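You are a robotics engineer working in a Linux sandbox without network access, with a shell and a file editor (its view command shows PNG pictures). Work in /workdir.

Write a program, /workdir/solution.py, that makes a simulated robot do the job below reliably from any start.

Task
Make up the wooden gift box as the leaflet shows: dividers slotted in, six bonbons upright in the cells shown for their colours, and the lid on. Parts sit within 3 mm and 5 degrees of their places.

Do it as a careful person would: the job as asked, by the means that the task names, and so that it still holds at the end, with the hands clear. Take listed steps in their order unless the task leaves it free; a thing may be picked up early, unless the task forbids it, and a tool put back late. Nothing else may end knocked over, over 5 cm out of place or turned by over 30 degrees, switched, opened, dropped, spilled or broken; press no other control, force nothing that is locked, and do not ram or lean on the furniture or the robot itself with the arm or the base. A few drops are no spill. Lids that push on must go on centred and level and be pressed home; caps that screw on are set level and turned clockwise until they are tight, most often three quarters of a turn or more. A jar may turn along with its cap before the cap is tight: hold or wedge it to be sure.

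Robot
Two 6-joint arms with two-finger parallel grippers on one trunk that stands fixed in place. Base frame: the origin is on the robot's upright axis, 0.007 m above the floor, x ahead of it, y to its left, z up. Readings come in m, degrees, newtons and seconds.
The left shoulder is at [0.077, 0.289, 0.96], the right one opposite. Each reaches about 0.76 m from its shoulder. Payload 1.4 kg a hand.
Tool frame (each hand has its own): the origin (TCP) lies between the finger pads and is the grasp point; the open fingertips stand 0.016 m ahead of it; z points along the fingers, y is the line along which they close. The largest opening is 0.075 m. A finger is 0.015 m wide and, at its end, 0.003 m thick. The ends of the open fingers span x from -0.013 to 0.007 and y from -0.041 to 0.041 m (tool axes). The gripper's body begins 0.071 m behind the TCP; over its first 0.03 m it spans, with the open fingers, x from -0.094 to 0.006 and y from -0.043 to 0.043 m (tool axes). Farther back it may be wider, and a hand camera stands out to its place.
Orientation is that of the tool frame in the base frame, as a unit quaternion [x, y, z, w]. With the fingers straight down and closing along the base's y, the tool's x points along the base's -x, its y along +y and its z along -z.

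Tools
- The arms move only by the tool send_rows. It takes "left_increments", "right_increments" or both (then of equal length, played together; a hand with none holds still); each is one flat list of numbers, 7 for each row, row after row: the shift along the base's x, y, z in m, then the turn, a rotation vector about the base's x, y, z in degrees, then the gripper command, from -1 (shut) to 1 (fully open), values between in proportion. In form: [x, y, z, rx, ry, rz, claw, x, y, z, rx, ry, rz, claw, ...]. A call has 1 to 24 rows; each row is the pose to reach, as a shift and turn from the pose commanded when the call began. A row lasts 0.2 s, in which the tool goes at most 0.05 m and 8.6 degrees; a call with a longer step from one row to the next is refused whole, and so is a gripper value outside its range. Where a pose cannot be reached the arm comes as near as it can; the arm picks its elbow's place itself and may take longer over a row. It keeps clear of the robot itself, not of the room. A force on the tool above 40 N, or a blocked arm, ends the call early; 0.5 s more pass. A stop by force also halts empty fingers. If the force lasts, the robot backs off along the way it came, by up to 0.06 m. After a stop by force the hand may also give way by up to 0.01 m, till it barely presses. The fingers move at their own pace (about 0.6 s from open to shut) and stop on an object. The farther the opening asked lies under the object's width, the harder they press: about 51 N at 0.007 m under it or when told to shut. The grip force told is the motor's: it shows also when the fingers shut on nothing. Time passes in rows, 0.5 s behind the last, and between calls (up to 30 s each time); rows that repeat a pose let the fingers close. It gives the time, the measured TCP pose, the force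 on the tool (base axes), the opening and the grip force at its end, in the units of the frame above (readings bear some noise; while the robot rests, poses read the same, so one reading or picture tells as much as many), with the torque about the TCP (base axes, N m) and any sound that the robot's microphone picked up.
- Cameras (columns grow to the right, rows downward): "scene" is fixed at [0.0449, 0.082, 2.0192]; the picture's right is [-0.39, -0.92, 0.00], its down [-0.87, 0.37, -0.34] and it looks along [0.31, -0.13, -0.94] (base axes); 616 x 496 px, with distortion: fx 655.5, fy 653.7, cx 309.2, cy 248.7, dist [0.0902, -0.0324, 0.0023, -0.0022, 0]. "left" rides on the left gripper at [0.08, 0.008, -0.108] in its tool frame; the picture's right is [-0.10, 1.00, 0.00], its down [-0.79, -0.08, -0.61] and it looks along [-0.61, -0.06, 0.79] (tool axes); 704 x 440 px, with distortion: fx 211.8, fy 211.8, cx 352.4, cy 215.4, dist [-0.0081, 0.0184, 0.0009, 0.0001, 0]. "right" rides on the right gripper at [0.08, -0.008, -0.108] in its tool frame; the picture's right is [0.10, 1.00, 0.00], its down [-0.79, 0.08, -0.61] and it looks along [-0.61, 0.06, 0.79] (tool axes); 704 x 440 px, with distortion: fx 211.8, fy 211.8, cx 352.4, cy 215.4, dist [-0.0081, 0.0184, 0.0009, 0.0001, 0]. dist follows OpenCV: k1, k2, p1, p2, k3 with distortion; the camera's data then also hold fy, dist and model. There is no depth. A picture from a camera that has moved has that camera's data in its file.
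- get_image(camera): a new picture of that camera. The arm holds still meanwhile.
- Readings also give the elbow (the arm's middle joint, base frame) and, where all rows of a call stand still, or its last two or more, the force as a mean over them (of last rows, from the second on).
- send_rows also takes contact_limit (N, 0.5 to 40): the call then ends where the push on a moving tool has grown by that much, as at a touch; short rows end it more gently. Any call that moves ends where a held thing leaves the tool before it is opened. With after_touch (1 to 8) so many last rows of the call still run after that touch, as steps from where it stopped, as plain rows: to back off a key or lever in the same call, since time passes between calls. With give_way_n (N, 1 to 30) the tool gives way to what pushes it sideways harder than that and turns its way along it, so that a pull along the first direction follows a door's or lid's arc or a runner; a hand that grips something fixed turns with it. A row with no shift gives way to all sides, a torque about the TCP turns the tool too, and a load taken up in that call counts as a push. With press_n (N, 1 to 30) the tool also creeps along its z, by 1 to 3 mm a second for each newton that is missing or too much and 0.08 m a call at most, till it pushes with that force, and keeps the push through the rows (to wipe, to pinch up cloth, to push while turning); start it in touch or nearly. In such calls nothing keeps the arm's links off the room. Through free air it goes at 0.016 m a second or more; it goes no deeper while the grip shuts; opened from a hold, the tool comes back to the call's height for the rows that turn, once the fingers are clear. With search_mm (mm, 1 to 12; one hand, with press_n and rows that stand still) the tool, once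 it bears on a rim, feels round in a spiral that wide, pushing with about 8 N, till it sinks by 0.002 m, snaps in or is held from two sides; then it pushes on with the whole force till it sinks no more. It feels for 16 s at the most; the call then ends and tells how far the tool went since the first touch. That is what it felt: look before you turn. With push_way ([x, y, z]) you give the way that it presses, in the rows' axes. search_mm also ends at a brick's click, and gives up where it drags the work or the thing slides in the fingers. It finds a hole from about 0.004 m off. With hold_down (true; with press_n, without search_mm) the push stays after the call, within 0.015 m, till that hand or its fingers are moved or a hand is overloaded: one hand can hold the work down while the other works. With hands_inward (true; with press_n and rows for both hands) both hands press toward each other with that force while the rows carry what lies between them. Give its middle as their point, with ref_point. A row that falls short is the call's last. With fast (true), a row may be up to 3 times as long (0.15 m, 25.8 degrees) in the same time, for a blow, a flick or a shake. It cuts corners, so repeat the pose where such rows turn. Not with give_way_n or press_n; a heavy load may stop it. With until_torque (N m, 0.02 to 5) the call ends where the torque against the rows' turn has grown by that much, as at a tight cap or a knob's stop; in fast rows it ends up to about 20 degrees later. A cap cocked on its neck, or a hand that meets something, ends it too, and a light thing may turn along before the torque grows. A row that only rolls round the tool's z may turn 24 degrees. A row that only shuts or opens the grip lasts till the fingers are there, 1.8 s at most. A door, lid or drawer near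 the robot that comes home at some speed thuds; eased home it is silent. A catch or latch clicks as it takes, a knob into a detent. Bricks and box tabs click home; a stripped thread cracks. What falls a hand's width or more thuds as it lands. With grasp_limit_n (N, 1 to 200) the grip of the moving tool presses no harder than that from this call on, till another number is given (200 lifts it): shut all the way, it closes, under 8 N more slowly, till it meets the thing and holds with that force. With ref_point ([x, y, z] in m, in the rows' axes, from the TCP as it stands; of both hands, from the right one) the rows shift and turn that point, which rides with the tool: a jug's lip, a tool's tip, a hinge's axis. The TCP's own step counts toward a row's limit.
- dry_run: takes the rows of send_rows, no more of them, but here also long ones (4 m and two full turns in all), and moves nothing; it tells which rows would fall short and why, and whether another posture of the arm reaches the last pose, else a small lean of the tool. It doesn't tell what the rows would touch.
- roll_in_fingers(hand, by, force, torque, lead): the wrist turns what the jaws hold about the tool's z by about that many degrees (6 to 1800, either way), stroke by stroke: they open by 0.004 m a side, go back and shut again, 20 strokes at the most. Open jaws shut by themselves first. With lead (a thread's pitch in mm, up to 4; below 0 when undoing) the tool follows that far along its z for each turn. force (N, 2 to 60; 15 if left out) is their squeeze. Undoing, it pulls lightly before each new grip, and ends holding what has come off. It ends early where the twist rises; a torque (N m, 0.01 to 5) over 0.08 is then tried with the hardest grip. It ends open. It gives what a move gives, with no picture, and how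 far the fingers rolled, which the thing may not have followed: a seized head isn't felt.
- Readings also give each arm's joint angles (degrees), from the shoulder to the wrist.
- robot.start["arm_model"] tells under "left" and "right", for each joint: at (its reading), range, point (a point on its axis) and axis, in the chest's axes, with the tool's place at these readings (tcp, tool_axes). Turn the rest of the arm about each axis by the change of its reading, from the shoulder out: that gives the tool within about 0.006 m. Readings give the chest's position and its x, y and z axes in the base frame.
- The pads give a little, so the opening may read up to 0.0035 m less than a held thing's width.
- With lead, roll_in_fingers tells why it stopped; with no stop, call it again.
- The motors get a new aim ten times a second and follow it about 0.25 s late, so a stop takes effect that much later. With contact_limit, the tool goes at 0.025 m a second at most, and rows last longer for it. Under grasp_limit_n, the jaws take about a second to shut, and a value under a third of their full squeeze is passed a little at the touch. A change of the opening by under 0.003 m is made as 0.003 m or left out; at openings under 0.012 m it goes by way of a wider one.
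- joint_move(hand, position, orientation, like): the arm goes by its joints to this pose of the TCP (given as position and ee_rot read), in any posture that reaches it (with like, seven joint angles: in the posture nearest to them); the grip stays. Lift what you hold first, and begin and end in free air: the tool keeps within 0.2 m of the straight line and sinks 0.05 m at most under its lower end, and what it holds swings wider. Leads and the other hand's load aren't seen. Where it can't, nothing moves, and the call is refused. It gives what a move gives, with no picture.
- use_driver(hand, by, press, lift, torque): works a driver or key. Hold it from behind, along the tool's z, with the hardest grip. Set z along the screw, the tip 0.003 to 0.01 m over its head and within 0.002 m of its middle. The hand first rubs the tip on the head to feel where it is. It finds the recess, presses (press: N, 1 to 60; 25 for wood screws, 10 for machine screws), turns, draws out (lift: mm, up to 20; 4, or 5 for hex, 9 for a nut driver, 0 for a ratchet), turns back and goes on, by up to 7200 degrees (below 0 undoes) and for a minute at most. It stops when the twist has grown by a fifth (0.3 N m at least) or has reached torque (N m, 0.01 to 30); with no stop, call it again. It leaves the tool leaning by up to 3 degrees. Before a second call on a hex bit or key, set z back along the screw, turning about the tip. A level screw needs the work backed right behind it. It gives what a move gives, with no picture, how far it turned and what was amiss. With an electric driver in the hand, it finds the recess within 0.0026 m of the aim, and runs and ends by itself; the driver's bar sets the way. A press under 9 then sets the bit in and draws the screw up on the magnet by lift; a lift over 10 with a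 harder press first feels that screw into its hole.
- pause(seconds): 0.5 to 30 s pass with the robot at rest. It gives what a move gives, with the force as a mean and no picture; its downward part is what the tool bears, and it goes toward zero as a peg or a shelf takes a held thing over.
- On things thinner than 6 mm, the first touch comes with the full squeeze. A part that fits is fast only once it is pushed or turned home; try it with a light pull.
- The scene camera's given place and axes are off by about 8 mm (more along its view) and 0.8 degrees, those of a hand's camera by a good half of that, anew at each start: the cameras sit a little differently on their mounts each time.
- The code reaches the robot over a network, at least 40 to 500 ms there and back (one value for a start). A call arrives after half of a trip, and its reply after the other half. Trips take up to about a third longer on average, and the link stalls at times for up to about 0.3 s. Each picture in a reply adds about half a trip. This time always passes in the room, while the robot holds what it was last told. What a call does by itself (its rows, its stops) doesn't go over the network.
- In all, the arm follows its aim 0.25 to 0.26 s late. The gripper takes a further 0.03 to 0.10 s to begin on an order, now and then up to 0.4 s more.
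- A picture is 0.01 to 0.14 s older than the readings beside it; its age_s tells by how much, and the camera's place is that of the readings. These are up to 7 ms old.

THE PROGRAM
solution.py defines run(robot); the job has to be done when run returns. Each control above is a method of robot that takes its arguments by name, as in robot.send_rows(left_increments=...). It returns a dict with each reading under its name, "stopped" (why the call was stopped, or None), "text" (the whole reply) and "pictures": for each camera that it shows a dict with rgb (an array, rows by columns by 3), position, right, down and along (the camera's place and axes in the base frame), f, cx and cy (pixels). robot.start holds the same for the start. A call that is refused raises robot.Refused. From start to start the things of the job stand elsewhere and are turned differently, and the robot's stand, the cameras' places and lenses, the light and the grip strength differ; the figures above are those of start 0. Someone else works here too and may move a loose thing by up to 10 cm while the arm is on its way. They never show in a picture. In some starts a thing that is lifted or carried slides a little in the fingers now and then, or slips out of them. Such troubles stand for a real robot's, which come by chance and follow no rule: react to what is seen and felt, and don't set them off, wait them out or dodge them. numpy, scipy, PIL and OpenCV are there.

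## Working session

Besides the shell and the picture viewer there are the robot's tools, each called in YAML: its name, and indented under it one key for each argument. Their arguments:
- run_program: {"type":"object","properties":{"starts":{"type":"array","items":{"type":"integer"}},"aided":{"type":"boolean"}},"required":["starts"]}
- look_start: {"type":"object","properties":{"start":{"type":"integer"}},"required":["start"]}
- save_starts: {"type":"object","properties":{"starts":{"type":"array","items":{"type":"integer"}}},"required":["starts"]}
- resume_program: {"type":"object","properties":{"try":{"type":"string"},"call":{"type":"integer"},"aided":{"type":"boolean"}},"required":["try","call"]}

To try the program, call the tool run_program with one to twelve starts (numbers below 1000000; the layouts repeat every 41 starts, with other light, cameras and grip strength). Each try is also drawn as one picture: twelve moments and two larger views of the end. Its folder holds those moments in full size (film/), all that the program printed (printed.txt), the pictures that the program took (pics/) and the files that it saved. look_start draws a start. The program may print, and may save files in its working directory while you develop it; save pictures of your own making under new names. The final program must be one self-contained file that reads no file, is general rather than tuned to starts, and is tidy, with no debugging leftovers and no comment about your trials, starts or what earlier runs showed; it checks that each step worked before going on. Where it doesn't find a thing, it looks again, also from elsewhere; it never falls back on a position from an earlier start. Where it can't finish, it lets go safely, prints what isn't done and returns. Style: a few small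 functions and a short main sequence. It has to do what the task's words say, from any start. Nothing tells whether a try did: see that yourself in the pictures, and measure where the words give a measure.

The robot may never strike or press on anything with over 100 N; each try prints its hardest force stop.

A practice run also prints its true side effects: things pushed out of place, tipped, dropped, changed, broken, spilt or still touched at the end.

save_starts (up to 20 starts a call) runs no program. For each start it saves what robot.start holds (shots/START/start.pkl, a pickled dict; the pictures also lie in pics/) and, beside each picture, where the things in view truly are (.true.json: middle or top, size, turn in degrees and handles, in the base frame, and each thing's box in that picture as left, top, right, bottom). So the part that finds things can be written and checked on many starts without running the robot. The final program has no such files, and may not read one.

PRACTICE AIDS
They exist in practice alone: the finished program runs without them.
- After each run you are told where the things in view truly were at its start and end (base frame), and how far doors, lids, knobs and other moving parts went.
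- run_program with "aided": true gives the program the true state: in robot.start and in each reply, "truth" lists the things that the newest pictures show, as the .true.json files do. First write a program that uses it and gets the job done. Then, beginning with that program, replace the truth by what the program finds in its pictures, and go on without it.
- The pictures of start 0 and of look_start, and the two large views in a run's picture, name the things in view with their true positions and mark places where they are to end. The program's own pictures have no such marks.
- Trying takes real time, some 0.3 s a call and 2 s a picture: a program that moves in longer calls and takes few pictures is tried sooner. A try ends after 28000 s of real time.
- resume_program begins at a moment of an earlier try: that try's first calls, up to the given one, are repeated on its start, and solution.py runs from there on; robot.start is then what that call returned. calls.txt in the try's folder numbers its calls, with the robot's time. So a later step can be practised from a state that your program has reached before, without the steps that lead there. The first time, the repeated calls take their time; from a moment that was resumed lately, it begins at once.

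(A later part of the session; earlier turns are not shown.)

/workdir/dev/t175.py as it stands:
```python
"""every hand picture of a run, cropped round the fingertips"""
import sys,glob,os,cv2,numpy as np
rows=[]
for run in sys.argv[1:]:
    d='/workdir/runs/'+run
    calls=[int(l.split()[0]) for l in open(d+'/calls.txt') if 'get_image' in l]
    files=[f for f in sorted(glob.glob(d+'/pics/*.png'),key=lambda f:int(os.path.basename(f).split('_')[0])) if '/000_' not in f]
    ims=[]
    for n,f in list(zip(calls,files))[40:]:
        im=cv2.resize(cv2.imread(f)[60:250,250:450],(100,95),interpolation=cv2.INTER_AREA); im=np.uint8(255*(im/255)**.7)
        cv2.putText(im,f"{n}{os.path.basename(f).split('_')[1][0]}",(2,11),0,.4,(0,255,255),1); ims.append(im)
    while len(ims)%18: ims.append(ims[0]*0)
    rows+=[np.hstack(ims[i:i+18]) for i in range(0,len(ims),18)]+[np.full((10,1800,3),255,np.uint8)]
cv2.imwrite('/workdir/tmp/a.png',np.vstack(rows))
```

View /workdir/tmp/a.png

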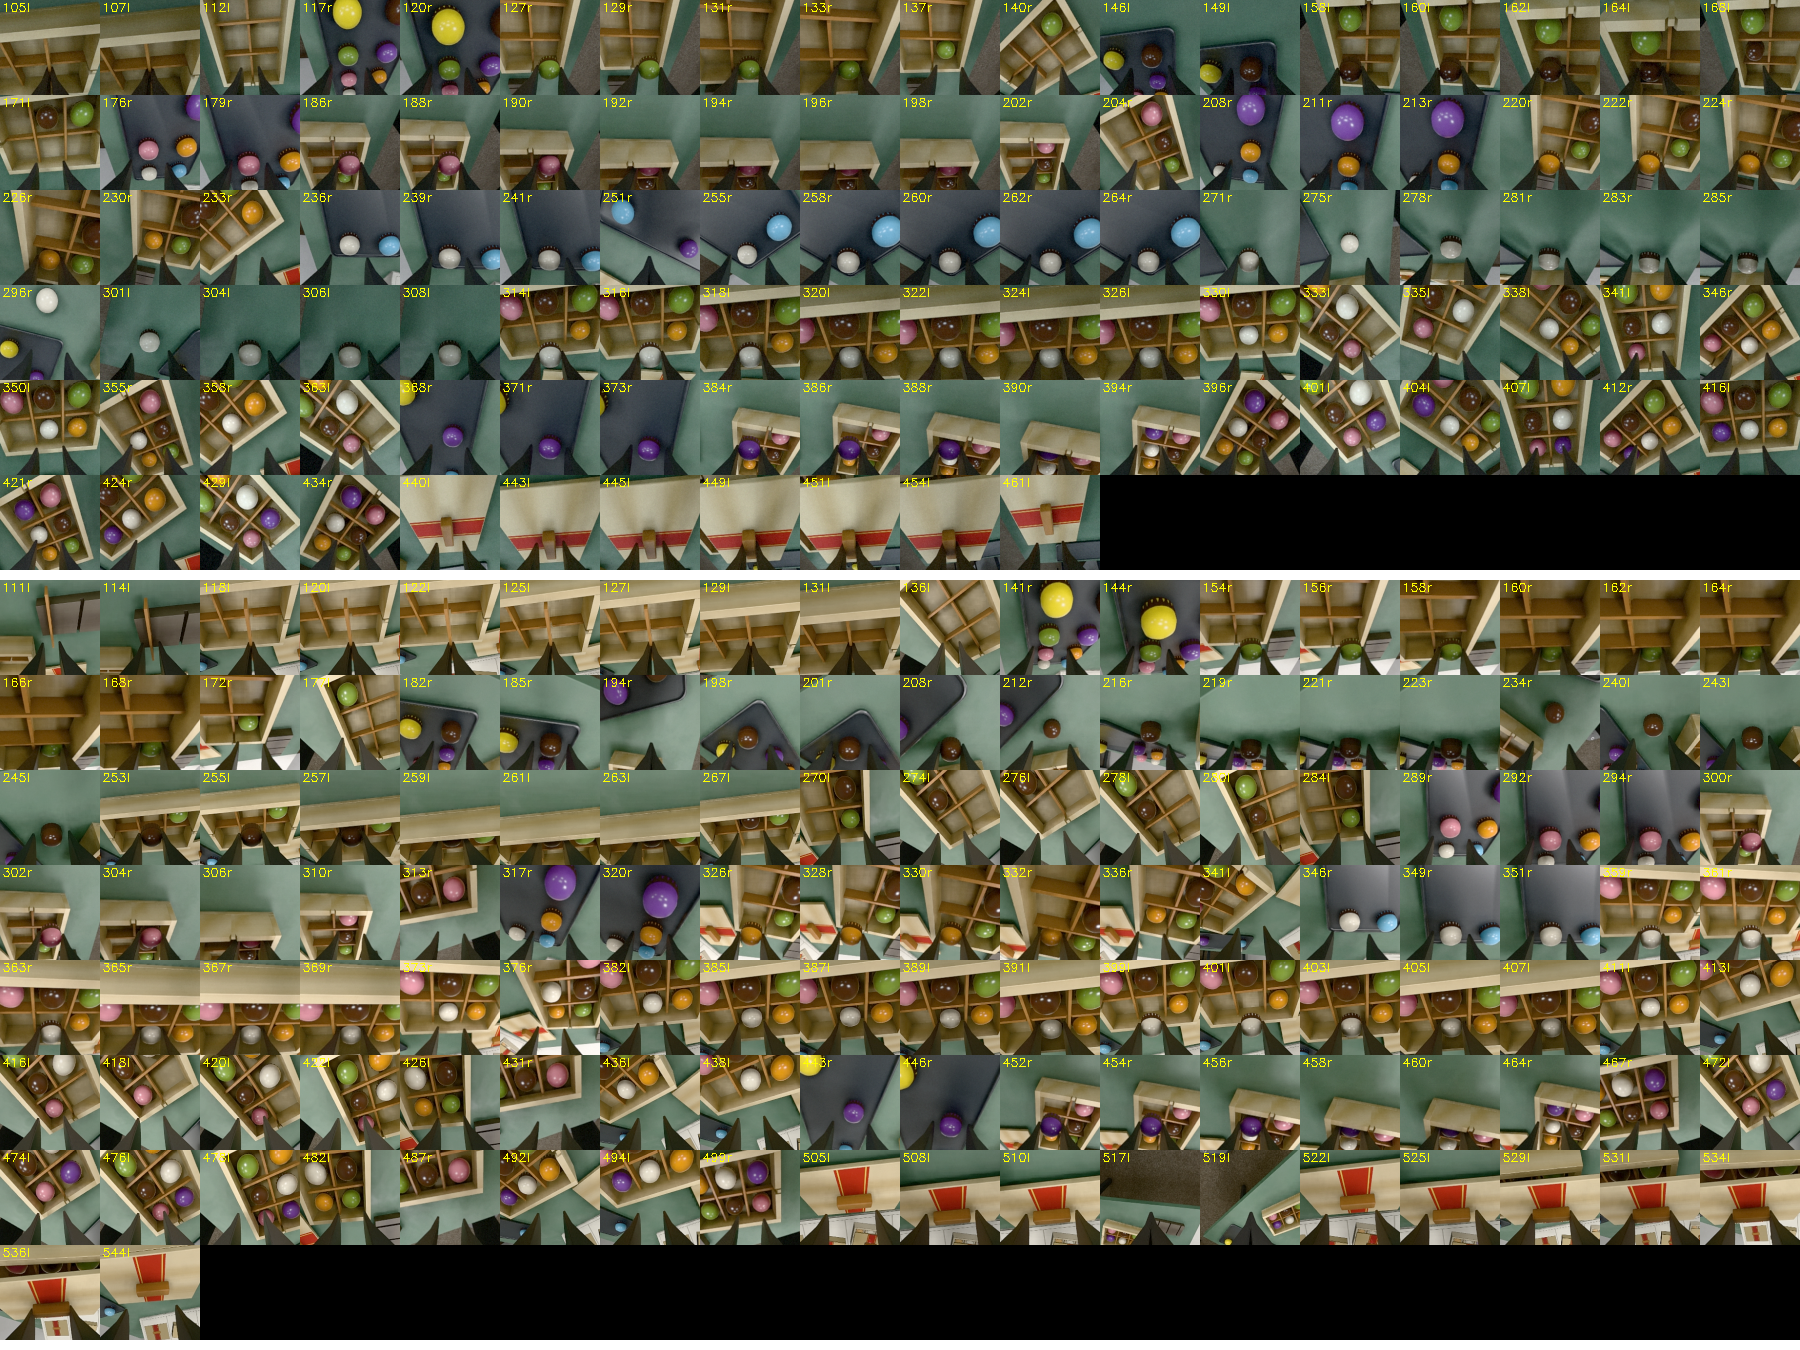

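run_program:
  starts: [359,360,361,362,363,364,365,366,367,368]

```text
start 359: the program ran to its end; ended at 1358 s after 599 calls; force stops 0; side effects: bonbon vanilla broken; picture: runs/081_start359/film.png
truly, at the start (base frame, m): wooden gift box middle [0.46, 0.11, 0.757], turned -169.0 degrees; long divider middle [0.344, 0.286, 0.758], turned -27.0 degrees; short divider middle [0.326, 0.251, 0.758], turned -27.0 degrees; short divider middle [0.308, 0.215, 0.758], turned -27.0 degrees; brown bonbon middle [0.334, -0.027, 0.754], turned 90.0 degrees; purple bonbon middle [0.392, -0.027, 0.754], turned 90.0 degrees; green bonbon middle [0.392, -0.085, 0.754], turned 90.0 degrees; orange bonbon middle [0.45, -0.027, 0.754], turned 90.0 degrees; pink bonbon middle [0.45, -0.085, 0.754], turned 90.0 degrees; white bonbon middle [0.508, -0.085, 0.754], turned 90.0 degrees; gift box lid middle [0.492, 0.391, 0.752], turned 97.0 degrees; slat rack middle [0.326, 0.251, 0.746], turned -117.0 degrees; bonbon dish middle [0.421, -0.056, 0.741], turned -90.0 degrees; yellow bonbon middle [0.334, -0.085, 0.754], turned 90.0 degrees; blue bonbon middle [0.508, -0.027, 0.754], turned 90.0 degrees; gift box leaflet middle [0.721, 0.174, 0.87], turned -93.0 degrees
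truly, at the end (base frame, m): wooden gift box middle [0.447, 0.118, 0.757], turned -170.0 degrees; long divider middle [0.448, 0.119, 0.751], turned 10.0 degrees; short divider middle [0.426, 0.114, 0.751], turned -80.0 degrees; short divider middle [0.469, 0.123, 0.752], turned -75.0 degrees; brown bonbon middle [0.444, 0.139, 0.755], turned 9.0 degrees; purple bonbon middle [0.392, -0.027, 0.754], turned 90.0 degrees; green bonbon middle [0.487, 0.148, 0.755], turned 130.0 degrees; orange bonbon middle [0.495, 0.104, 0.755], turned 97.0 degrees; pink bonbon middle [0.4, 0.133, 0.755], turned -171.0 degrees; white bonbon middle [0.452, 0.095, 0.755], turned 100.0 degrees; gift box lid middle [0.492, 0.391, 0.752], turned 97.0 degrees; slat rack middle [0.326, 0.252, 0.746], turned -117.0 degrees; yellow bonbon middle [0.334, -0.085, 0.754], turned 90.0 degrees; bonbon dish middle [0.421, -0.056, 0.741], turned -90.0 degrees; price rail middle [0.574, 0.716, 0.763], turned 3.0 degrees
Trying again: the green bonbon is not where it was
Trying again: the fingers have missed the white bonbon
Trying again: the fingers have missed the white bonbon
Stopping, as the white bonbon will not sit in its place. Not in place: white bonbon, purple bonbon, lid

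start 360: the program ran to its end; ended at 908 s after 365 calls; force stops 0; side effects: none; picture: runs/081_start360/film.png
truly, at the start (base frame, m): wooden gift box middle [0.581, -0.023, 0.76], turned -127.0 degrees; long divider middle [0.409, 0.084, 0.761], turned 12.0 degrees; short divider middle [0.418, 0.045, 0.761], turned 12.0 degrees; short divider middle [0.426, 0.006, 0.761], turned 12.0 degrees; brown bonbon middle [0.317, -0.197, 0.756], turned 93.0 degrees; purple bonbon middle [0.375, -0.194, 0.756], turned 93.0 degrees; green bonbon middle [0.378, -0.252, 0.756], turned 93.0 degrees; orange bonbon middle [0.433, -0.19, 0.756], turned 93.0 degrees; pink bonbon middle [0.436, -0.248, 0.756], turned 93.0 degrees; white bonbon middle [0.494, -0.245, 0.756], turned 93.0 degrees; gift box lid middle [0.535, 0.197, 0.754], turned -98.0 degrees; yellow bonbon middle [0.32, -0.255, 0.756], turned 93.0 degrees; bonbon dish middle [0.405, -0.221, 0.744], turned -87.0 degrees; blue bonbon middle [0.491, -0.187, 0.756], turned 93.0 degrees; slat rack middle [0.418, 0.045, 0.749], turned -78.0 degrees
truly, at the end (base frame, m): wooden gift box middle [0.364, -0.103, 0.76], turned -179.0 degrees; gift box lid middle [0.364, -0.104, 0.787], turned 1.0 degrees; yellow bonbon middle [0.32, -0.255, 0.756], turned 93.0 degrees; bonbon dish middle [0.405, -0.221, 0.744], turned -87.0 degrees; blue bonbon middle [0.491, -0.187, 0.756], turned 93.0 degrees; slat rack middle [0.418, 0.046, 0.749], turned -77.0 degrees
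Trying again: the white bonbon is not where it was
Done. Seen off their places by: long divider 0.3, short divider 0.6, short divider 0.3, green bonbon 0.5, brown bonbon 0.2, pink bonbon 1.3, orange bonbon 0.4, white bonbon 1.0, purple bonbon 0.9, lid 1.0

start 361: the program ran to its end; ended at 1162 s after 475 calls; force stops 0; side effects: none; picture: runs/081_start361/film.png
truly, at the start (base frame, m): wooden gift box middle [0.339, 0.147, 0.761], turned -178.0 degrees; long divider middle [0.285, 0.333, 0.762], turned -27.0 degrees; short divider middle [0.267, 0.297, 0.762], turned -27.0 degrees; short divider middle [0.249, 0.262, 0.762], turned -27.0 degrees; brown bonbon middle [0.285, -0.06, 0.758], turned 95.0 degrees; purple bonbon middle [0.343, -0.055, 0.758], turned 95.0 degrees; green bonbon middle [0.347, -0.113, 0.758], turned 95.0 degrees; orange bonbon middle [0.4, -0.05, 0.758], turned 95.0 degrees; pink bonbon middle [0.405, -0.108, 0.758], turned 95.0 degrees; white bonbon middle [0.463, -0.104, 0.758], turned 95.0 degrees; gift box lid middle [0.47, 0.304, 0.756], turned -96.0 degrees; slat rack middle [0.267, 0.297, 0.75], turned -117.0 degrees; blue bonbon middle [0.458, -0.046, 0.758], turned 95.0 degrees; yellow bonbon middle [0.29, -0.118, 0.758], turned 95.0 degrees; gift box leaflet middle [0.678, 0.138, 0.874], turned -94.0 degrees; bonbon dish middle [0.374, -0.082, 0.745], turned -85.0 degrees
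truly, at the end (base frame, m): wooden gift box middle [0.334, 0.158, 0.761], turned -178.0 degrees; gift box lid middle [0.334, 0.158, 0.789], turned -178.0 degrees; slat rack middle [0.268, 0.298, 0.75], turned -117.0 degrees; yellow bonbon middle [0.29, -0.118, 0.758], turned 95.0 degrees; bonbon dish middle [0.374, -0.082, 0.745], turned -85.0 degrees; price rail middle [0.58, 0.667, 0.767], turned 0.0 degrees; cross brace middle [0.58, 0.713, 0.773], turned 0.0 degrees
Trying again: the white bonbon is not where it was
Done. Seen off their places by: long divider 0.0, short divider 0.3, short divider 0.3, green bonbon 0.2, brown bonbon 1.5, pink bonbon 0.7, orange bonbon 0.6, white bonbon 1.3, purple bonbon 0.8, lid 0.2

start 362: the program ran to its end; ended at 1496 s after 587 calls; force stops 0; side effects: bonbon vanilla is still touched; picture: runs/081_start362/film.png
truly, at the start (base frame, m): wooden gift box middle [0.471, 0.181, 0.765], turned 121.0 degrees; long divider middle [0.334, 0.417, 0.766], turned 36.0 degrees; short divider middle [0.357, 0.385, 0.766], turned 36.0 degrees; short divider middle [0.38, 0.352, 0.766], turned 36.0 degrees; brown bonbon middle [0.361, 0.01, 0.761], turned 91.0 degrees; purple bonbon middle [0.419, 0.01, 0.761], turned 91.0 degrees; green bonbon middle [0.419, -0.048, 0.761], turned 91.0 degrees; orange bonbon middle [0.477, 0.011, 0.761], turned 91.0 degrees; pink bonbon middle [0.477, -0.047, 0.761], turned 91.0 degrees; white bonbon middle [0.535, -0.046, 0.761], turned 91.0 degrees; gift box lid middle [0.495, 0.461, 0.759], turned -67.0 degrees; slat rack middle [0.357, 0.385, 0.754], turned -54.0 degrees; yellow bonbon middle [0.361, -0.048, 0.761], turned 91.0 degrees; bonbon dish middle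 [0.448, -0.018, 0.749], turned -89.0 degrees; blue bonbon middle [0.535, 0.012, 0.761], turned 91.0 degrees; gift box leaflet middle [0.729, 0.297, 0.877], turned -88.0 degrees
truly, at the end (base frame, m): wooden gift box middle [0.46, 0.186, 0.765], turned 122.0 degrees; long divider middle [0.46, 0.186, 0.759], turned -58.0 degrees; short divider middle [0.471, 0.167, 0.759], turned 32.0 degrees; short divider middle [0.448, 0.205, 0.759], turned 32.0 degrees; brown bonbon middle [0.441, 0.174, 0.762], turned 121.0 degrees; purple bonbon middle [0.419, 0.01, 0.761], turned 91.0 degrees; green bonbon middle [0.416, 0.21, 0.762], turned 31.0 degrees; orange bonbon middle [0.455, 0.236, 0.762], turned 45.0 degrees; pink bonbon middle [0.463, 0.137, 0.762], turned 134.0 degrees; white bonbon middle [0.31, 0.415, 0.932], turned 180.0 degrees; gift box lid middle [0.495, 0.461, 0.759], turned -67.0 degrees; slat rack middle [0.357, 0.385, 0.754], turned -54.0 degrees; yellow bonbon middle [0.361, -0.048, 0.761], turned 91.0 degrees; gift box leaflet middle [0.729, 0.297, 0.877], turned -88.0 degrees
Trying again: the left hand was stopped: stopped in row 15 (left hand): the held thing left the tool; the commanded pose is now the measured one
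Trying again: the left hand was stopped: stopped in row 6 (left hand): the held thing left the tool; the commanded pose is now the measured one
Trying again: the left hand was stopped: stopped in row 4 (left hand): the held thing left the tool; the commanded pose is now the measured one
Trying again: the left hand was stopped: stopped in row 16 (left hand): the held thing left the tool; the commanded pose is now the measured one
Trying again: the fingers do not get down to the tipped bonbon
Stopping, as the white bonbon is nowhere to be seen. Not in place: white bonbon, purple bonbon, lid

start 363: the program ran to its end; ended at 931 s after 351 calls; force stops 0; side effects: none; picture: runs/081_start363/film.png
truly, at the start (base frame, m): wooden gift box middle [0.348, -0.023, 0.77], turned -166.0 degrees; long divider middle [0.46, 0.276, 0.771], turned 16.0 degrees; short divider middle [0.471, 0.238, 0.771], turned 16.0 degrees; short divider middle [0.482, 0.2, 0.771], turned 16.0 degrees; brown bonbon middle [0.444, -0.151, 0.766], turned 95.0 degrees; purple bonbon middle [0.501, -0.146, 0.766], turned 95.0 degrees; green bonbon middle [0.507, -0.204, 0.766], turned 95.0 degrees; orange bonbon middle [0.559, -0.141, 0.766], turned 95.0 degrees; pink bonbon middle [0.564, -0.198, 0.766], turned 95.0 degrees; white bonbon middle [0.622, -0.193, 0.766], turned 95.0 degrees; gift box lid middle [0.539, 0.081, 0.764], turned -154.0 degrees; yellow bonbon middle [0.449, -0.209, 0.766], turned 95.0 degrees; bonbon dish middle [0.533, -0.172, 0.754], turned -85.0 degrees; slat rack middle [0.471, 0.238, 0.759], turned -74.0 degrees; blue bonbon middle [0.617, -0.135, 0.766], turned 95.0 degrees; price rail middle [0.633, 0.558, 0.776], turned 4.0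 degrees
truly, at the end (base frame, m): wooden gift box middle [0.337, -0.016, 0.77], turned -166.0 degrees; gift box lid middle [0.337, -0.016, 0.798], turned -166.0 degrees; yellow bonbon middle [0.449, -0.209, 0.766], turned 95.0 degrees; slat rack middle [0.471, 0.237, 0.759], turned -74.0 degrees; bonbon dish middle [0.533, -0.172, 0.754], turned -85.0 degrees; price rail middle [0.633, 0.558, 0.776], turned 4.0 degrees; cross brace middle [0.63, 0.604, 0.782], turned 4.0 degrees
Done. Seen off their places by: long divider 0.0, short divider 0.9, short divider 0.3, green bonbon 0.4, brown bonbon 0.5, pink bonbon 0.9, orange bonbon 1.1, white bonbon 0.5, purple bonbon 0.8, lid 0.4

start 364: the program ran to its end; ended at 1562 s after 616 calls; force stops 0; side effects: none; picture: runs/081_start364/film.png
truly, at the start (base frame, m): wooden gift box middle [0.414, 0.019, 0.751], turned -95.0 degrees; long divider middle [0.494, 0.287, 0.752], turned 29.0 degrees; short divider middle [0.514, 0.252, 0.752], turned 29.0 degrees; short divider middle [0.533, 0.218, 0.752], turned 29.0 degrees; brown bonbon middle [0.493, -0.136, 0.747], turned 96.0 degrees; purple bonbon middle [0.551, -0.13, 0.747], turned 96.0 degrees; green bonbon middle [0.556, -0.188, 0.747], turned 96.0 degrees; orange bonbon middle [0.608, -0.125, 0.747], turned 96.0 degrees; pink bonbon middle [0.614, -0.182, 0.747], turned 96.0 degrees; white bonbon middle [0.672, -0.177, 0.747], turned 96.0 degrees; gift box lid middle [0.597, 0.019, 0.745], turned -99.0 degrees; slat rack middle [0.514, 0.252, 0.74], turned -61.0 degrees; yellow bonbon middle [0.498, -0.193, 0.747], turned 96.0 degrees; bonbon dish middle [0.582, -0.156, 0.735], turned -84.0 degrees
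truly, at the end (base frame, m): wooden gift box middle [0.406, 0.033, 0.751], turned -91.0 degrees; gift box lid middle [0.407, 0.034, 0.778], turned -91.0 degrees; slat rack middle [0.514, 0.253, 0.74], turned -60.0 degrees; yellow bonbon middle [0.496, -0.196, 0.747], turned 96.0 degrees
Trying again: the brown bonbon is not where it was
Trying again: the box has come up with the fingers
Trying again: the box has come up with the fingers
Done. Seen off their places by: long divider 0.0, short divider 0.6, short divider 0.3, green bonbon 1.2, brown bonbon 2.3, pink bonbon 0.5, orange bonbon 0.8, white bonbon 0.8, purple bonbon 1.2, lid 0.3

start 365: the program ran to its end; ended at 1061 s after 391 calls; force stops 0; side effects: none; picture: runs/081_start365/film.png
truly, at the start (base frame, m): wooden gift box middle [0.409, -0.071, 0.75], turned -41.0 degrees; long divider middle [0.53, 0.154, 0.751], turned 0.0 degrees; short divider middle [0.53, 0.114, 0.751], turned 0.0 degrees; short divider middle [0.531, 0.074, 0.751], turned 0.0 degrees; brown bonbon middle [0.36, -0.238, 0.747], turned 85.0 degrees; purple bonbon middle [0.418, -0.243, 0.747], turned 85.0 degrees; green bonbon middle [0.412, -0.301, 0.747], turned 85.0 degrees; orange bonbon middle [0.476, -0.249, 0.747], turned 85.0 degrees; pink bonbon middle [0.47, -0.306, 0.747], turned 85.0 degrees; white bonbon middle [0.528, -0.312, 0.747], turned 85.0 degrees; gift box lid middle [0.61, -0.077, 0.744], turned 67.0 degrees; yellow bonbon middle [0.355, -0.296, 0.747], turned 85.0 degrees; bonbon dish middle [0.444, -0.275, 0.734], turned -95.0 degrees; slat rack middle [0.53, 0.114, 0.739], turned -90.0 degrees
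truly, at the end (base frame, m): wooden gift box middle [0.353, -0.1, 0.75], turned 91.0 degrees; long divider middle [0.353, -0.1, 0.744], turned -89.0 degrees; short divider middle [0.352, -0.078, 0.744], turned 1.0 degrees; short divider middle [0.353, -0.122, 0.744], turned 1.0 degrees; brown bonbon middle [0.376, -0.1, 0.748], turned 88.0 degrees; purple bonbon middle [0.329, -0.056, 0.748], turned 178.0 degrees; green bonbon middle [0.376, -0.144, 0.748], turned 178.0 degrees; orange bonbon middle [0.331, -0.144, 0.748], turned 178.0 degrees; pink bonbon middle [0.374, -0.055, 0.748], turned 178.0 degrees; white bonbon middle [0.33, -0.101, 0.748], turned 88.0 degrees; gift box lid middle [0.353, -0.099, 0.778], turned 91.0 degrees; yellow bonbon middle [0.355, -0.296, 0.747], turned 85.0 degrees; bonbon dish middle [0.444, -0.275, 0.734], turned -95.0 degrees; blue bonbon middle [0.533, -0.254, 0.747], turned 85.0 degrees; slat rack middle [0.531, 0.111, 0.739], turned -90.0 degrees
Trying again: the short divider has slid in the fingers
Done. Seen off their places by: long divider 0.0, short divider 0.0, short divider 0.3, green bonbon 0.4, brown bonbon 0.9, pink bonbon 0.9, orange bonbon 0.9, white bonbon 0.8, purple bonbon 0.4, lid 0.4

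start 366: the program ran to its end; ended at 1072 s after 406 calls; force stops 0; side effects: none; picture: runs/081_start366/film.png
truly, at the start (base frame, m): wooden gift box middle [0.509, 0.053, 0.763], turned -160.0 degrees; long divider middle [0.349, 0.197, 0.764], turned 1.0 degrees; short divider middle [0.35, 0.157, 0.764], turned 1.0 degrees; short divider middle [0.351, 0.117, 0.764], turned 1.0 degrees; brown bonbon middle [0.322, -0.172, 0.759], turned 96.0 degrees; purple bonbon middle [0.379, -0.165, 0.759], turned 96.0 degrees; green bonbon middle [0.386, -0.223, 0.759], turned 96.0 degrees; orange bonbon middle [0.437, -0.159, 0.759], turned 96.0 degrees; pink bonbon middle [0.443, -0.217, 0.759], turned 96.0 degrees; white bonbon middle [0.501, -0.21, 0.759], turned 96.0 degrees; gift box lid middle [0.528, 0.221, 0.757], turned -102.0 degrees; slat rack middle [0.35, 0.157, 0.752], turned -89.0 degrees; yellow bonbon middle [0.328, -0.23, 0.759], turned 96.0 degrees; bonbon dish middle [0.411, -0.191, 0.747], turned -84.0 degrees; blue bonbon middle [0.495, -0.152, 0.759], turned 96.0 degrees
truly, at the end (base frame, m): wooden gift box middle [0.498, 0.057, 0.763], turned -160.0 degrees; gift box lid middle [0.498, 0.057, 0.79], turned -160.0 degrees; yellow bonbon middle [0.328, -0.23, 0.759], turned 96.0 degrees; bonbon dish middle [0.411, -0.191, 0.747], turned -84.0 degrees; slat rack middle [0.35, 0.157, 0.752], turned -88.0 degrees; blue bonbon middle [0.495, -0.153, 0.759], turned 96.0 degrees; price rail middle [0.636, 0.526, 0.769], turned 2.0 degrees; cross brace middle [0.635, 0.572, 0.774], turned 2.0 degrees; header sign middle [0.634, 0.618, 0.788], turned 2.0 degrees; board rack middle [0.634, 0.618, 0.755], turned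 -88.0 degrees
Trying again: the orange bonbon is not where it was
Done. Seen off their places by: long divider 0.3, short divider 0.6, short divider 0.0, green bonbon 0.7, brown bonbon 1.3, pink bonbon 1.7, orange bonbon 1.3, white bonbon 1.9, purple bonbon 0.2, lid 1.2

start 367: the program ran to its end; ended at 1016 s after 404 calls; force stops 0; side effects: none; picture: runs/081_start367/film.png
truly, at the start (base frame, m): wooden gift box middle [0.498, 0.079, 0.769], turned -25.0 degrees; long divider middle [0.475, 0.323, 0.77], turned -34.0 degrees; short divider middle [0.453, 0.289, 0.77], turned -34.0 degrees; short divider middle [0.431, 0.256, 0.77], turned -34.0 degrees; brown bonbon middle [0.367, -0.102, 0.766], turned 83.0 degrees; purple bonbon middle [0.425, -0.109, 0.766], turned 83.0 degrees; green bonbon middle [0.418, -0.166, 0.766], turned 83.0 degrees; orange bonbon middle [0.482, -0.116, 0.766], turned 83.0 degrees; pink bonbon middle [0.475, -0.173, 0.766], turned 83.0 degrees; white bonbon middle [0.533, -0.18, 0.766], turned 83.0 degrees; gift box lid middle [0.614, 0.287, 0.764], turned -100.0 degrees; slat rack middle [0.453, 0.289, 0.758], turned -124.0 degrees; yellow bonbon middle [0.36, -0.16, 0.766], turned 83.0 degrees; bonbon dish middle [0.45, -0.141, 0.753], turned -97.0 degrees
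truly, at the end (base frame, m): wooden gift box middle [0.401, 0.078, 0.769], turned -103.0 degrees; gift box lid middle [0.402, 0.078, 0.797], turned -103.0 degrees; slat rack middle [0.453, 0.29, 0.758], turned -124.0 degrees; yellow bonbon middle [0.36, -0.16, 0.766], turned 83.0 degrees; bonbon dish middle [0.45, -0.141, 0.753], turned -97.0 degrees; blue bonbon middle [0.54, -0.123, 0.766], turned 83.0 degrees
Done. Seen off their places by: long divider 0.3, short divider 0.3, short divider 2.1, green bonbon 0.7, brown bonbon 0.3, pink bonbon 0.6, orange bonbon 1.0, white bonbon 2.0, purple bonbon 1.3, lid 0.3

start 368: the program ran to its end; ended at 859 s after 355 calls; force stops 0; side effects: none; picture: runs/081_start368/film.png
truly, at the start (base frame, m): wooden gift box middle [0.533, 0.038, 0.769], turned 178.0 degrees; long divider middle [0.426, 0.208, 0.77], turned 4.0 degrees; short divider middle [0.429, 0.168, 0.77], turned 4.0 degrees; short divider middle [0.432, 0.128, 0.77], turned 4.0 degrees; brown bonbon middle [0.417, -0.206, 0.766], turned 92.0 degrees; purple bonbon middle [0.475, -0.205, 0.766], turned 92.0 degrees; green bonbon middle [0.476, -0.263, 0.766], turned 92.0 degrees; orange bonbon middle [0.533, -0.203, 0.766], turned 92.0 degrees; pink bonbon middle [0.534, -0.261, 0.766], turned 92.0 degrees; white bonbon middle [0.592, -0.26, 0.766], turned 92.0 degrees; gift box lid middle [0.605, 0.238, 0.764], turned -57.0 degrees; yellow bonbon middle [0.418, -0.264, 0.766], turned 92.0 degrees; slat rack middle [0.429, 0.168, 0.758], turned -86.0 degrees; bonbon dish middle [0.505, -0.233, 0.753], turned -88.0 degrees
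truly, at the end (base frame, m): wooden gift box middle [0.405, 0.009, 0.769], turned 91.0 degrees; gift box lid middle [0.405, 0.009, 0.797], turned -88.0 degrees; yellow bonbon middle [0.418, -0.264, 0.766], turned 92.0 degrees; slat rack middle [0.429, 0.168, 0.758], turned -86.0 degrees; bonbon dish middle [0.505, -0.233, 0.753], turned -88.0 degrees; blue bonbon middle [0.591, -0.202, 0.766], turned 92.0 degrees
Done. Seen off their places by: long divider 0.0, short divider 0.0, short divider 0.3, green bonbon 1.5, brown bonbon 0.8, pink bonbon 1.2, orange bonbon 0.8, white bonbon 0.3, purple bonbon 0.1, lid 0.2
```

```bash
cd /workdir/dev; sed -i 's/\[40:\]/[int(os.environ.get("A",40)):]/; s/(100,95)/(150,142)/; s/%18/%12/; s/i+18/i+12/; s/len(ims),18/len(ims),12/' t175.py; A=75 python3 t175.py 081_start359
```

```text
(no output)
```

View /workdir/tmp/a.png

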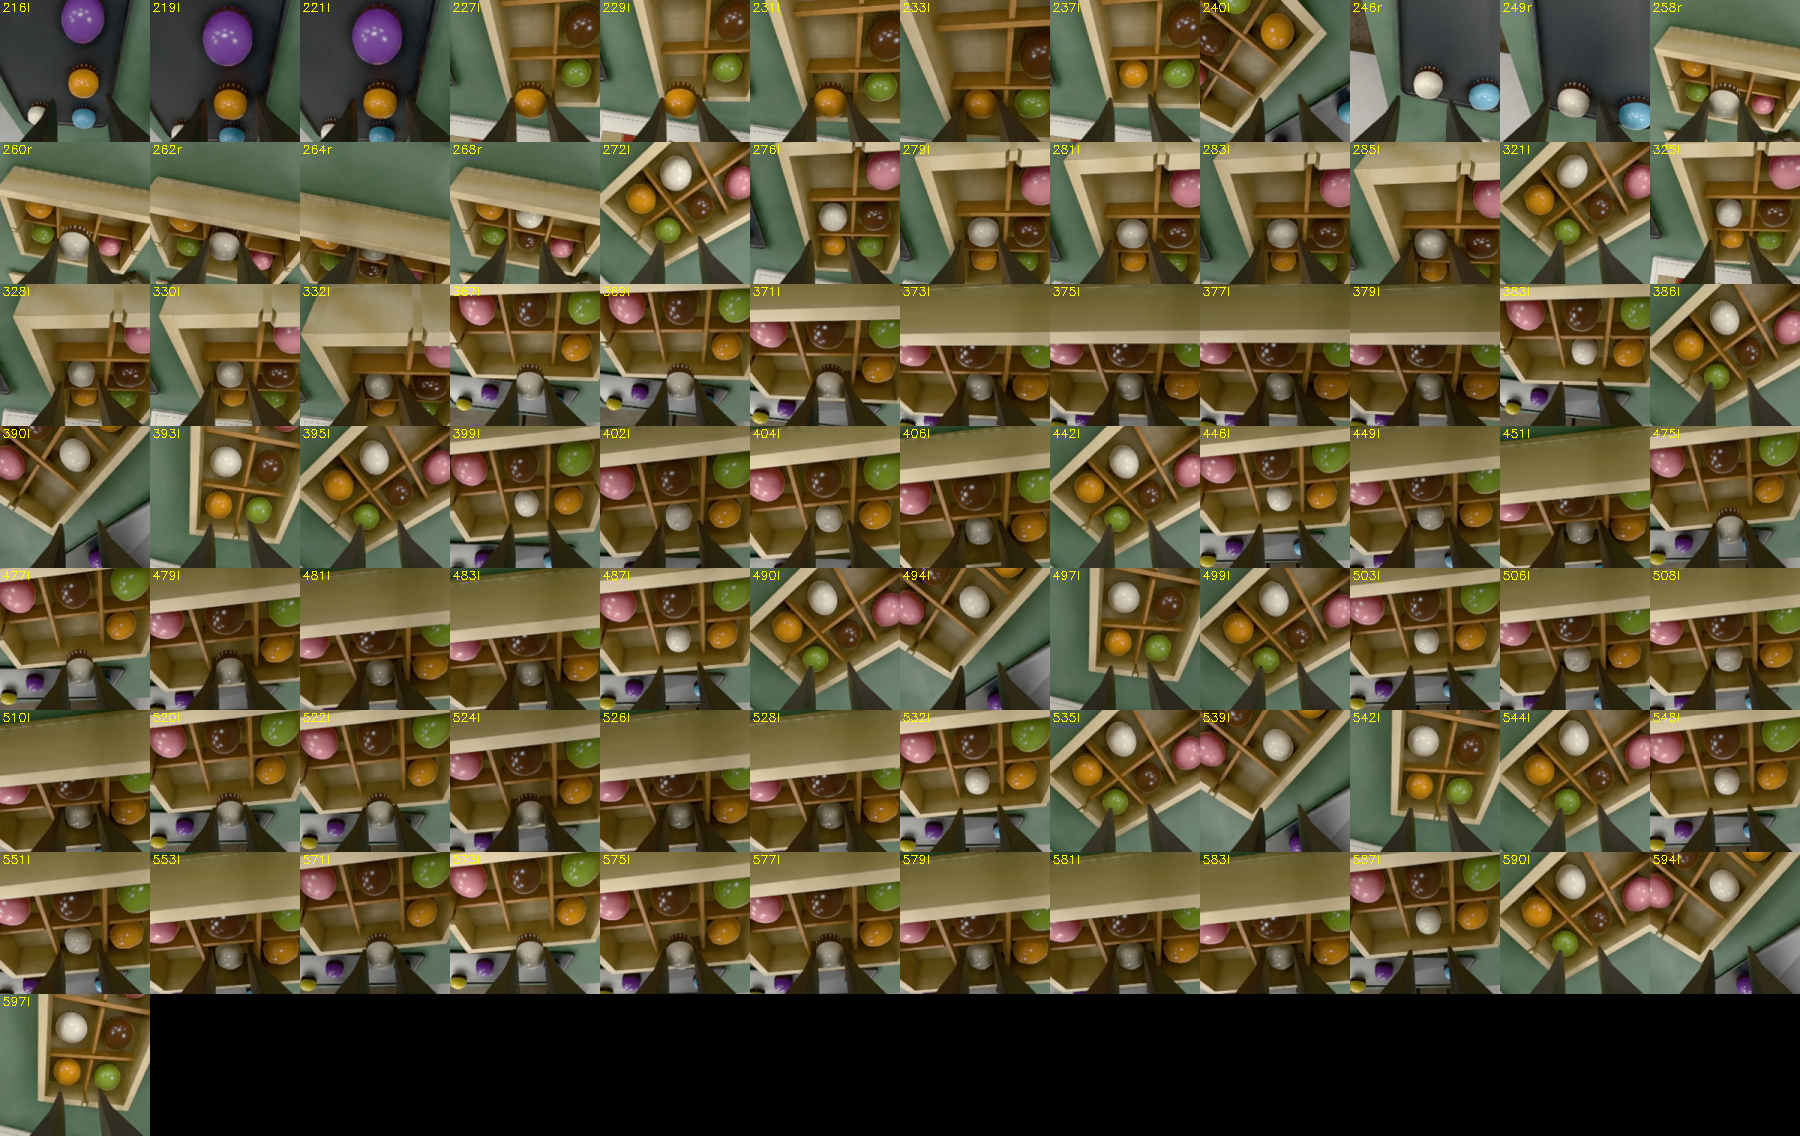

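```bash
cd /workdir; cat src/d_arm.py
```

```text
# -------------------------------------------------------------------------------------- arms

DOWN = turn(y=180)
REACH = 510     # from the shoulder to the wrist's first joint
GENTLY = 1      # newtons of grip asked for on a bonbon
LOOSELY = 1.8   # a looser grip does not last
FIRMLY = 4.2    # from a firmer grip the fingers spring far apart when they open
SNUG = 31.2     # the opening that just clears a bonbon
STEP = 2.8      # asks for the least change of the opening that the fingers make


def hand_pose(x, y, z, yaw=0, tilt=0):
    """The tool pose whose fingertips reach down to this point, turned and leaning back."""
    height = z + 6 * abs(np.sin(np.radians(tilt)))
    return shift(x, y, height) @ turn(z=yaw) @ turn(y=-tilt) @ DOWN @ shift(z=-TIP)


def posture(side, tools):
    """A point on each of the arm's six joint axes, and those axes, at these tool poses."""
    x, z = tools[..., :3, 0], tools[..., :3, 2]
    wrist = tools[..., :3, 3] - 43.8 * x - 166.2 * z
    foot = np.broadcast_to([60.0, 300 * side, 960], wrist.shape)
    out = unit((wrist - foot) * [1, 1, 0])
    across = np.cross(UP, out)
    down = unit(z - dot(z, across) * across)
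    shoulder, cuff = foot + 20 * out, wrist - 74 * down
    way = unit(cuff - shoulder)
    span = dot(cuff - shoulder, way)
    ahead = np.minimum((span ** 2 + 264 ** 2 - 252.2 ** 2) / (2 * span), 264)
    elbow = shoulder + ahead * way + np.sqrt(264 ** 2 - ahead ** 2) * np.cross(way, across)
    return ([foot, shoulder, elbow, cuff, wrist, wrist],
            [np.cross(out, across), across, across, across, np.cross(down, across), z])


def slack(side, tools):
    """How far these tool poses lie inside the arm's limits, in mm or degrees."""
    (_, shoulder, elbow, cuff, _, _), (_, across, _, _, _, z) = posture(side, tools)
    down = unit(z - dot(z, across) * across)
    bend = np.arccos(np.clip(dot(unit(cuff - elbow), down), -1, 1))
    roll = np.arctan2(dot(tools[..., :3, 0], across), dot(tools[..., :3, 1], across))
    camera_and_back = moved(tools, [(80, 8 * side, -108), (-68, 26, -48), (-68, -26, -48)])
    ahead, _, high = np.moveaxis(camera_and_back, -1, 0)
    off_body = np.maximum(ahead - 189, np.minimum(ahead - 140, high - 866))
    return np.concatenate([REACH - norm(cuff - shoulder, axis=-1, keepdims=True), off_body,
                           99 - np.degrees(bend), 112 - abs(np.degrees(roll))], -1).min(-1)


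def within_reach(side, tools):
    """These tool poses, drawn in toward the shoulder where the arm is too short for them."""
    (_, shoulder, _, cuff, _, _), _ = posture(side, tools)
    excess = np.maximum(norm(cuff - shoulder, axis=-1, keepdims=True) - REACH - 2, 0)
    return pose(excess * unit((shoulder - cuff) * [1, 1, 0])) @ tools


def skewing(side, tools, errors):
    """The motion of the tool that these errors of the joints' angles make."""
    motion = np.eye(4)
    for point, axis, error in zip(*posture(side, tools), errors):
        motion = motion @ displaced(np.concatenate([point, axis * error], -1)) @ pose(-point)
    return motion


def eased(count):
    return (1 - np.cos(np.linspace(0, np.pi, int(np.ceil(count * np.pi / 2)) + 2)[1:])) / 2


def straight(start, end, step):
    """Poses from start to end, setting off and arriving gently, at most `step` apart."""
    change = offsets_of(inv(start) @ end)
    shares = eased(max(norm(change[:3]) / step, norm(change[3:]) / min(step / 2, 7)))
    return list(start @ displaced(shares[:, None] * change))


def in_rows(start, path):
    """The path's poses, with more between any that lie too far apart for one row."""
    for end in path:
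        change = offsets_of(inv(start) @ end)
        count = int(max(norm(change[:3]) / 49, norm(change[3:]) / 8.5)) + 1
        yield from start @ displaced(np.linspace(0, change, count + 1)[1:])
        start = end


def swing(side, start, end):
    """Poses from start to end that turn the hand the way round that its wrist allows."""
    def values(tool):
        across = posture(side, tool)[1][1]
        facing = np.degrees(np.arctan2(-across[0], across[1]))
        yaw, *rest = Rotation.from_matrix((tool @ DOWN)[:3, :3]).as_euler("ZYX", degrees=True)
        return np.r_[tool[:3, 3], facing + wrapped(yaw - facing), rest]

    change = values(end) - values(start)
    rows = values(start) + eased(max(norm(change[:3]) / 40, abs(change[3:]).sum() / 7))[:, None] * change
    return list(pose(rows[:, :3], Rotation.from_euler("ZYX", rows[:, 3:], degrees=True).as_matrix()) @ DOWN)


class Hand:
    """One arm with its gripper and camera."""

    def __init__(self, robot, name, side):
        self.robot, self.name, self.side = robot, name, side
        self.errors, self.cast, self.claw, self.spread = np.zeros(6), 0, 1.0, 75
        self.held, self.hold, self.grasp, self.taken_at = None, None, np.eye(4), None
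        self.note(robot.start)
        self.command, self.sag = self.reading, np.zeros(3)
        self.mount = inv(self.reading) @ camera_pose(robot.start["pictures"][name])

    def note(self, reply):
        axes = Rotation.from_quat(reply[self.name + "_ee_rot"]).as_matrix()
        self.reading = pose(np.array(reply[self.name + "_position"]) * 1000, axes)
        self.opening = reply[self.name + "_gripper_width"] * 1000
        self.squeeze, self.push = reply[self.name + "_grip_force"], reply[self.name + "_wrist_force"][2]

    @property
    def tool(self):
        return skewing(self.side, self.reading, self.errors) @ self.reading

    def readings(self, tools, rounds=4):
        """What the arm reads with the tool at these poses."""
        readings = tools
        for _ in range(rounds):
            readings = inv(skewing(self.side, readings, self.errors)) @ tools
        return readings

    def send(self, rows, **limits):
        try:
            reply = self.robot.send_rows(**{self.name + "_increments": np.ravel(rows).tolist()}, **limits)
        except self.robot.Refused as refusal:
            raise Trouble(f"the {self.name} arm refuses to move: {refusal}") from None
        self.note(reply)
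        return reply

    def follow(self, path, **limits):
        """Take the tool through these poses, allowing for the joints' errors and their sag."""
        aims = within_reach(self.side, pose(-self.sag) @ self.readings(np.array(path)))
        aims = list(in_rows(self.command, aims))
        for some in np.array_split(aims, (len(aims) + 23) // 24):
            turns = Rotation.from_matrix((some @ inv(self.command))[:, :3, :3]).as_rotvec(degrees=True)
            rows = np.c_[(some - self.command)[:, :3, 3] / 1000, turns, [self.claw] * len(some)]
            reply = self.send(rows, **limits)
            self.command = self.reading
            if reply["stopped"]:
                raise Trouble(f"the {self.name} hand was stopped: {reply['stopped']}")
            if "out of reach" in reply["text"]:
                return
            self.command = some[-1]

    def allow_for_lag(self, share):
        self.sag += share * np.clip((self.reading - self.command)[:3, 3] - self.sag, -5, 5)

    def glide(self, *targets, step=10, sway=0, **limits):
        """Go straight from target to target, swaying this far to either side on the way."""
        stops = [self.tool, *targets]
        path = [tool for start, end in zip(stops, targets) for tool in straight(start, end, step)]
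        path = [tool @ shift(y=sway * np.sin((len(path) - i) * np.pi / 4)) for i, tool in enumerate(path)]
        self.follow(path + stops[-1:], **limits)

    def settle(self, target):
        """Come down on the target from above: the joints' friction then acts alike each time."""
        self.glide(shift(z=7) @ target, target, step=3)
        self.allow_for_lag((0.8, 0.9, 0.55))

    def press(self, force):
        """Push straight down with about this many newtons, and ease off again."""
        with suppress(Trouble):
            self.glide(shift(z=-20) @ self.tool, step=2, contact_limit=force)
        self.glide(shift(z=-2) @ self.tool)

    def travel(self, target, height):
        """Go to the target, with the tool no lower than this height on the way across."""
        for _ in range(3):
            start, end = (shift(z=max(0, height - p[2, 3])) @ p for p in (self.tool, target))
            self.follow(straight(self.tool, start, 15) + swing(self.side, start, end)
                        + straight(end, target, 15) + [target])
            if norm((self.tool - target)[:3, 3]) < 50:
                self.allow_for_lag(0.4)
                return
            to_easy_reach = unit([380, 200 * self.side] - self.tool[:2, 3])
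            self.glide(shift(*30 * to_easy_reach) @ self.tool)
        raise Trouble(f"the {self.name} hand does not get where it should")

    def grip(self, opening, force=200):
        self.claw = min(opening / 37.5 - 1, 1.0)
        self.send([0, 0, 0, 0, 0, 0, self.claw] * 3, grasp_limit_n=force)

    def release(self):
        """Open just clear of a bonbon, and keep firmly there."""
        for _ in range(3):
            wanted = max(self.opening + STEP, SNUG - 1)
            self.grip(wanted, GENTLY)
            if self.opening > wanted - 0.8:
                break
        self.grip(wanted)
        self.held = None

    def pinch(self):
        """Close on a bonbon by a single step, as a second one may dent it, and anew till the grip suits."""
        for _ in range(15):
            self.grip(SNUG if self.squeeze > LOOSELY else min(self.opening + STEP, SNUG))
            if self.push > 4:       # fingertips that drag on something close with a jerk
                self.glide(shift(z=min(self.push + 1, 8)) @ self.tool)
            self.grip(self.opening - STEP, GENTLY)
            if LOOSELY < self.squeeze < FIRMLY:
                break
        self.grip(0, GENTLY)

    def is_gripping(self):
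        return self.hold.least < self.opening < self.hold.width + 1.2

    def view(self, picture, reading):
        tool = skewing(self.side, reading, self.errors) @ reading
        return View(picture, tool @ self.mount, self.cast).without(tool, gripper_hulls(self.opening))

    def look(self):
        return self.view(self.robot.get_image(camera=self.name)["pictures"][self.name], self.reading)
```

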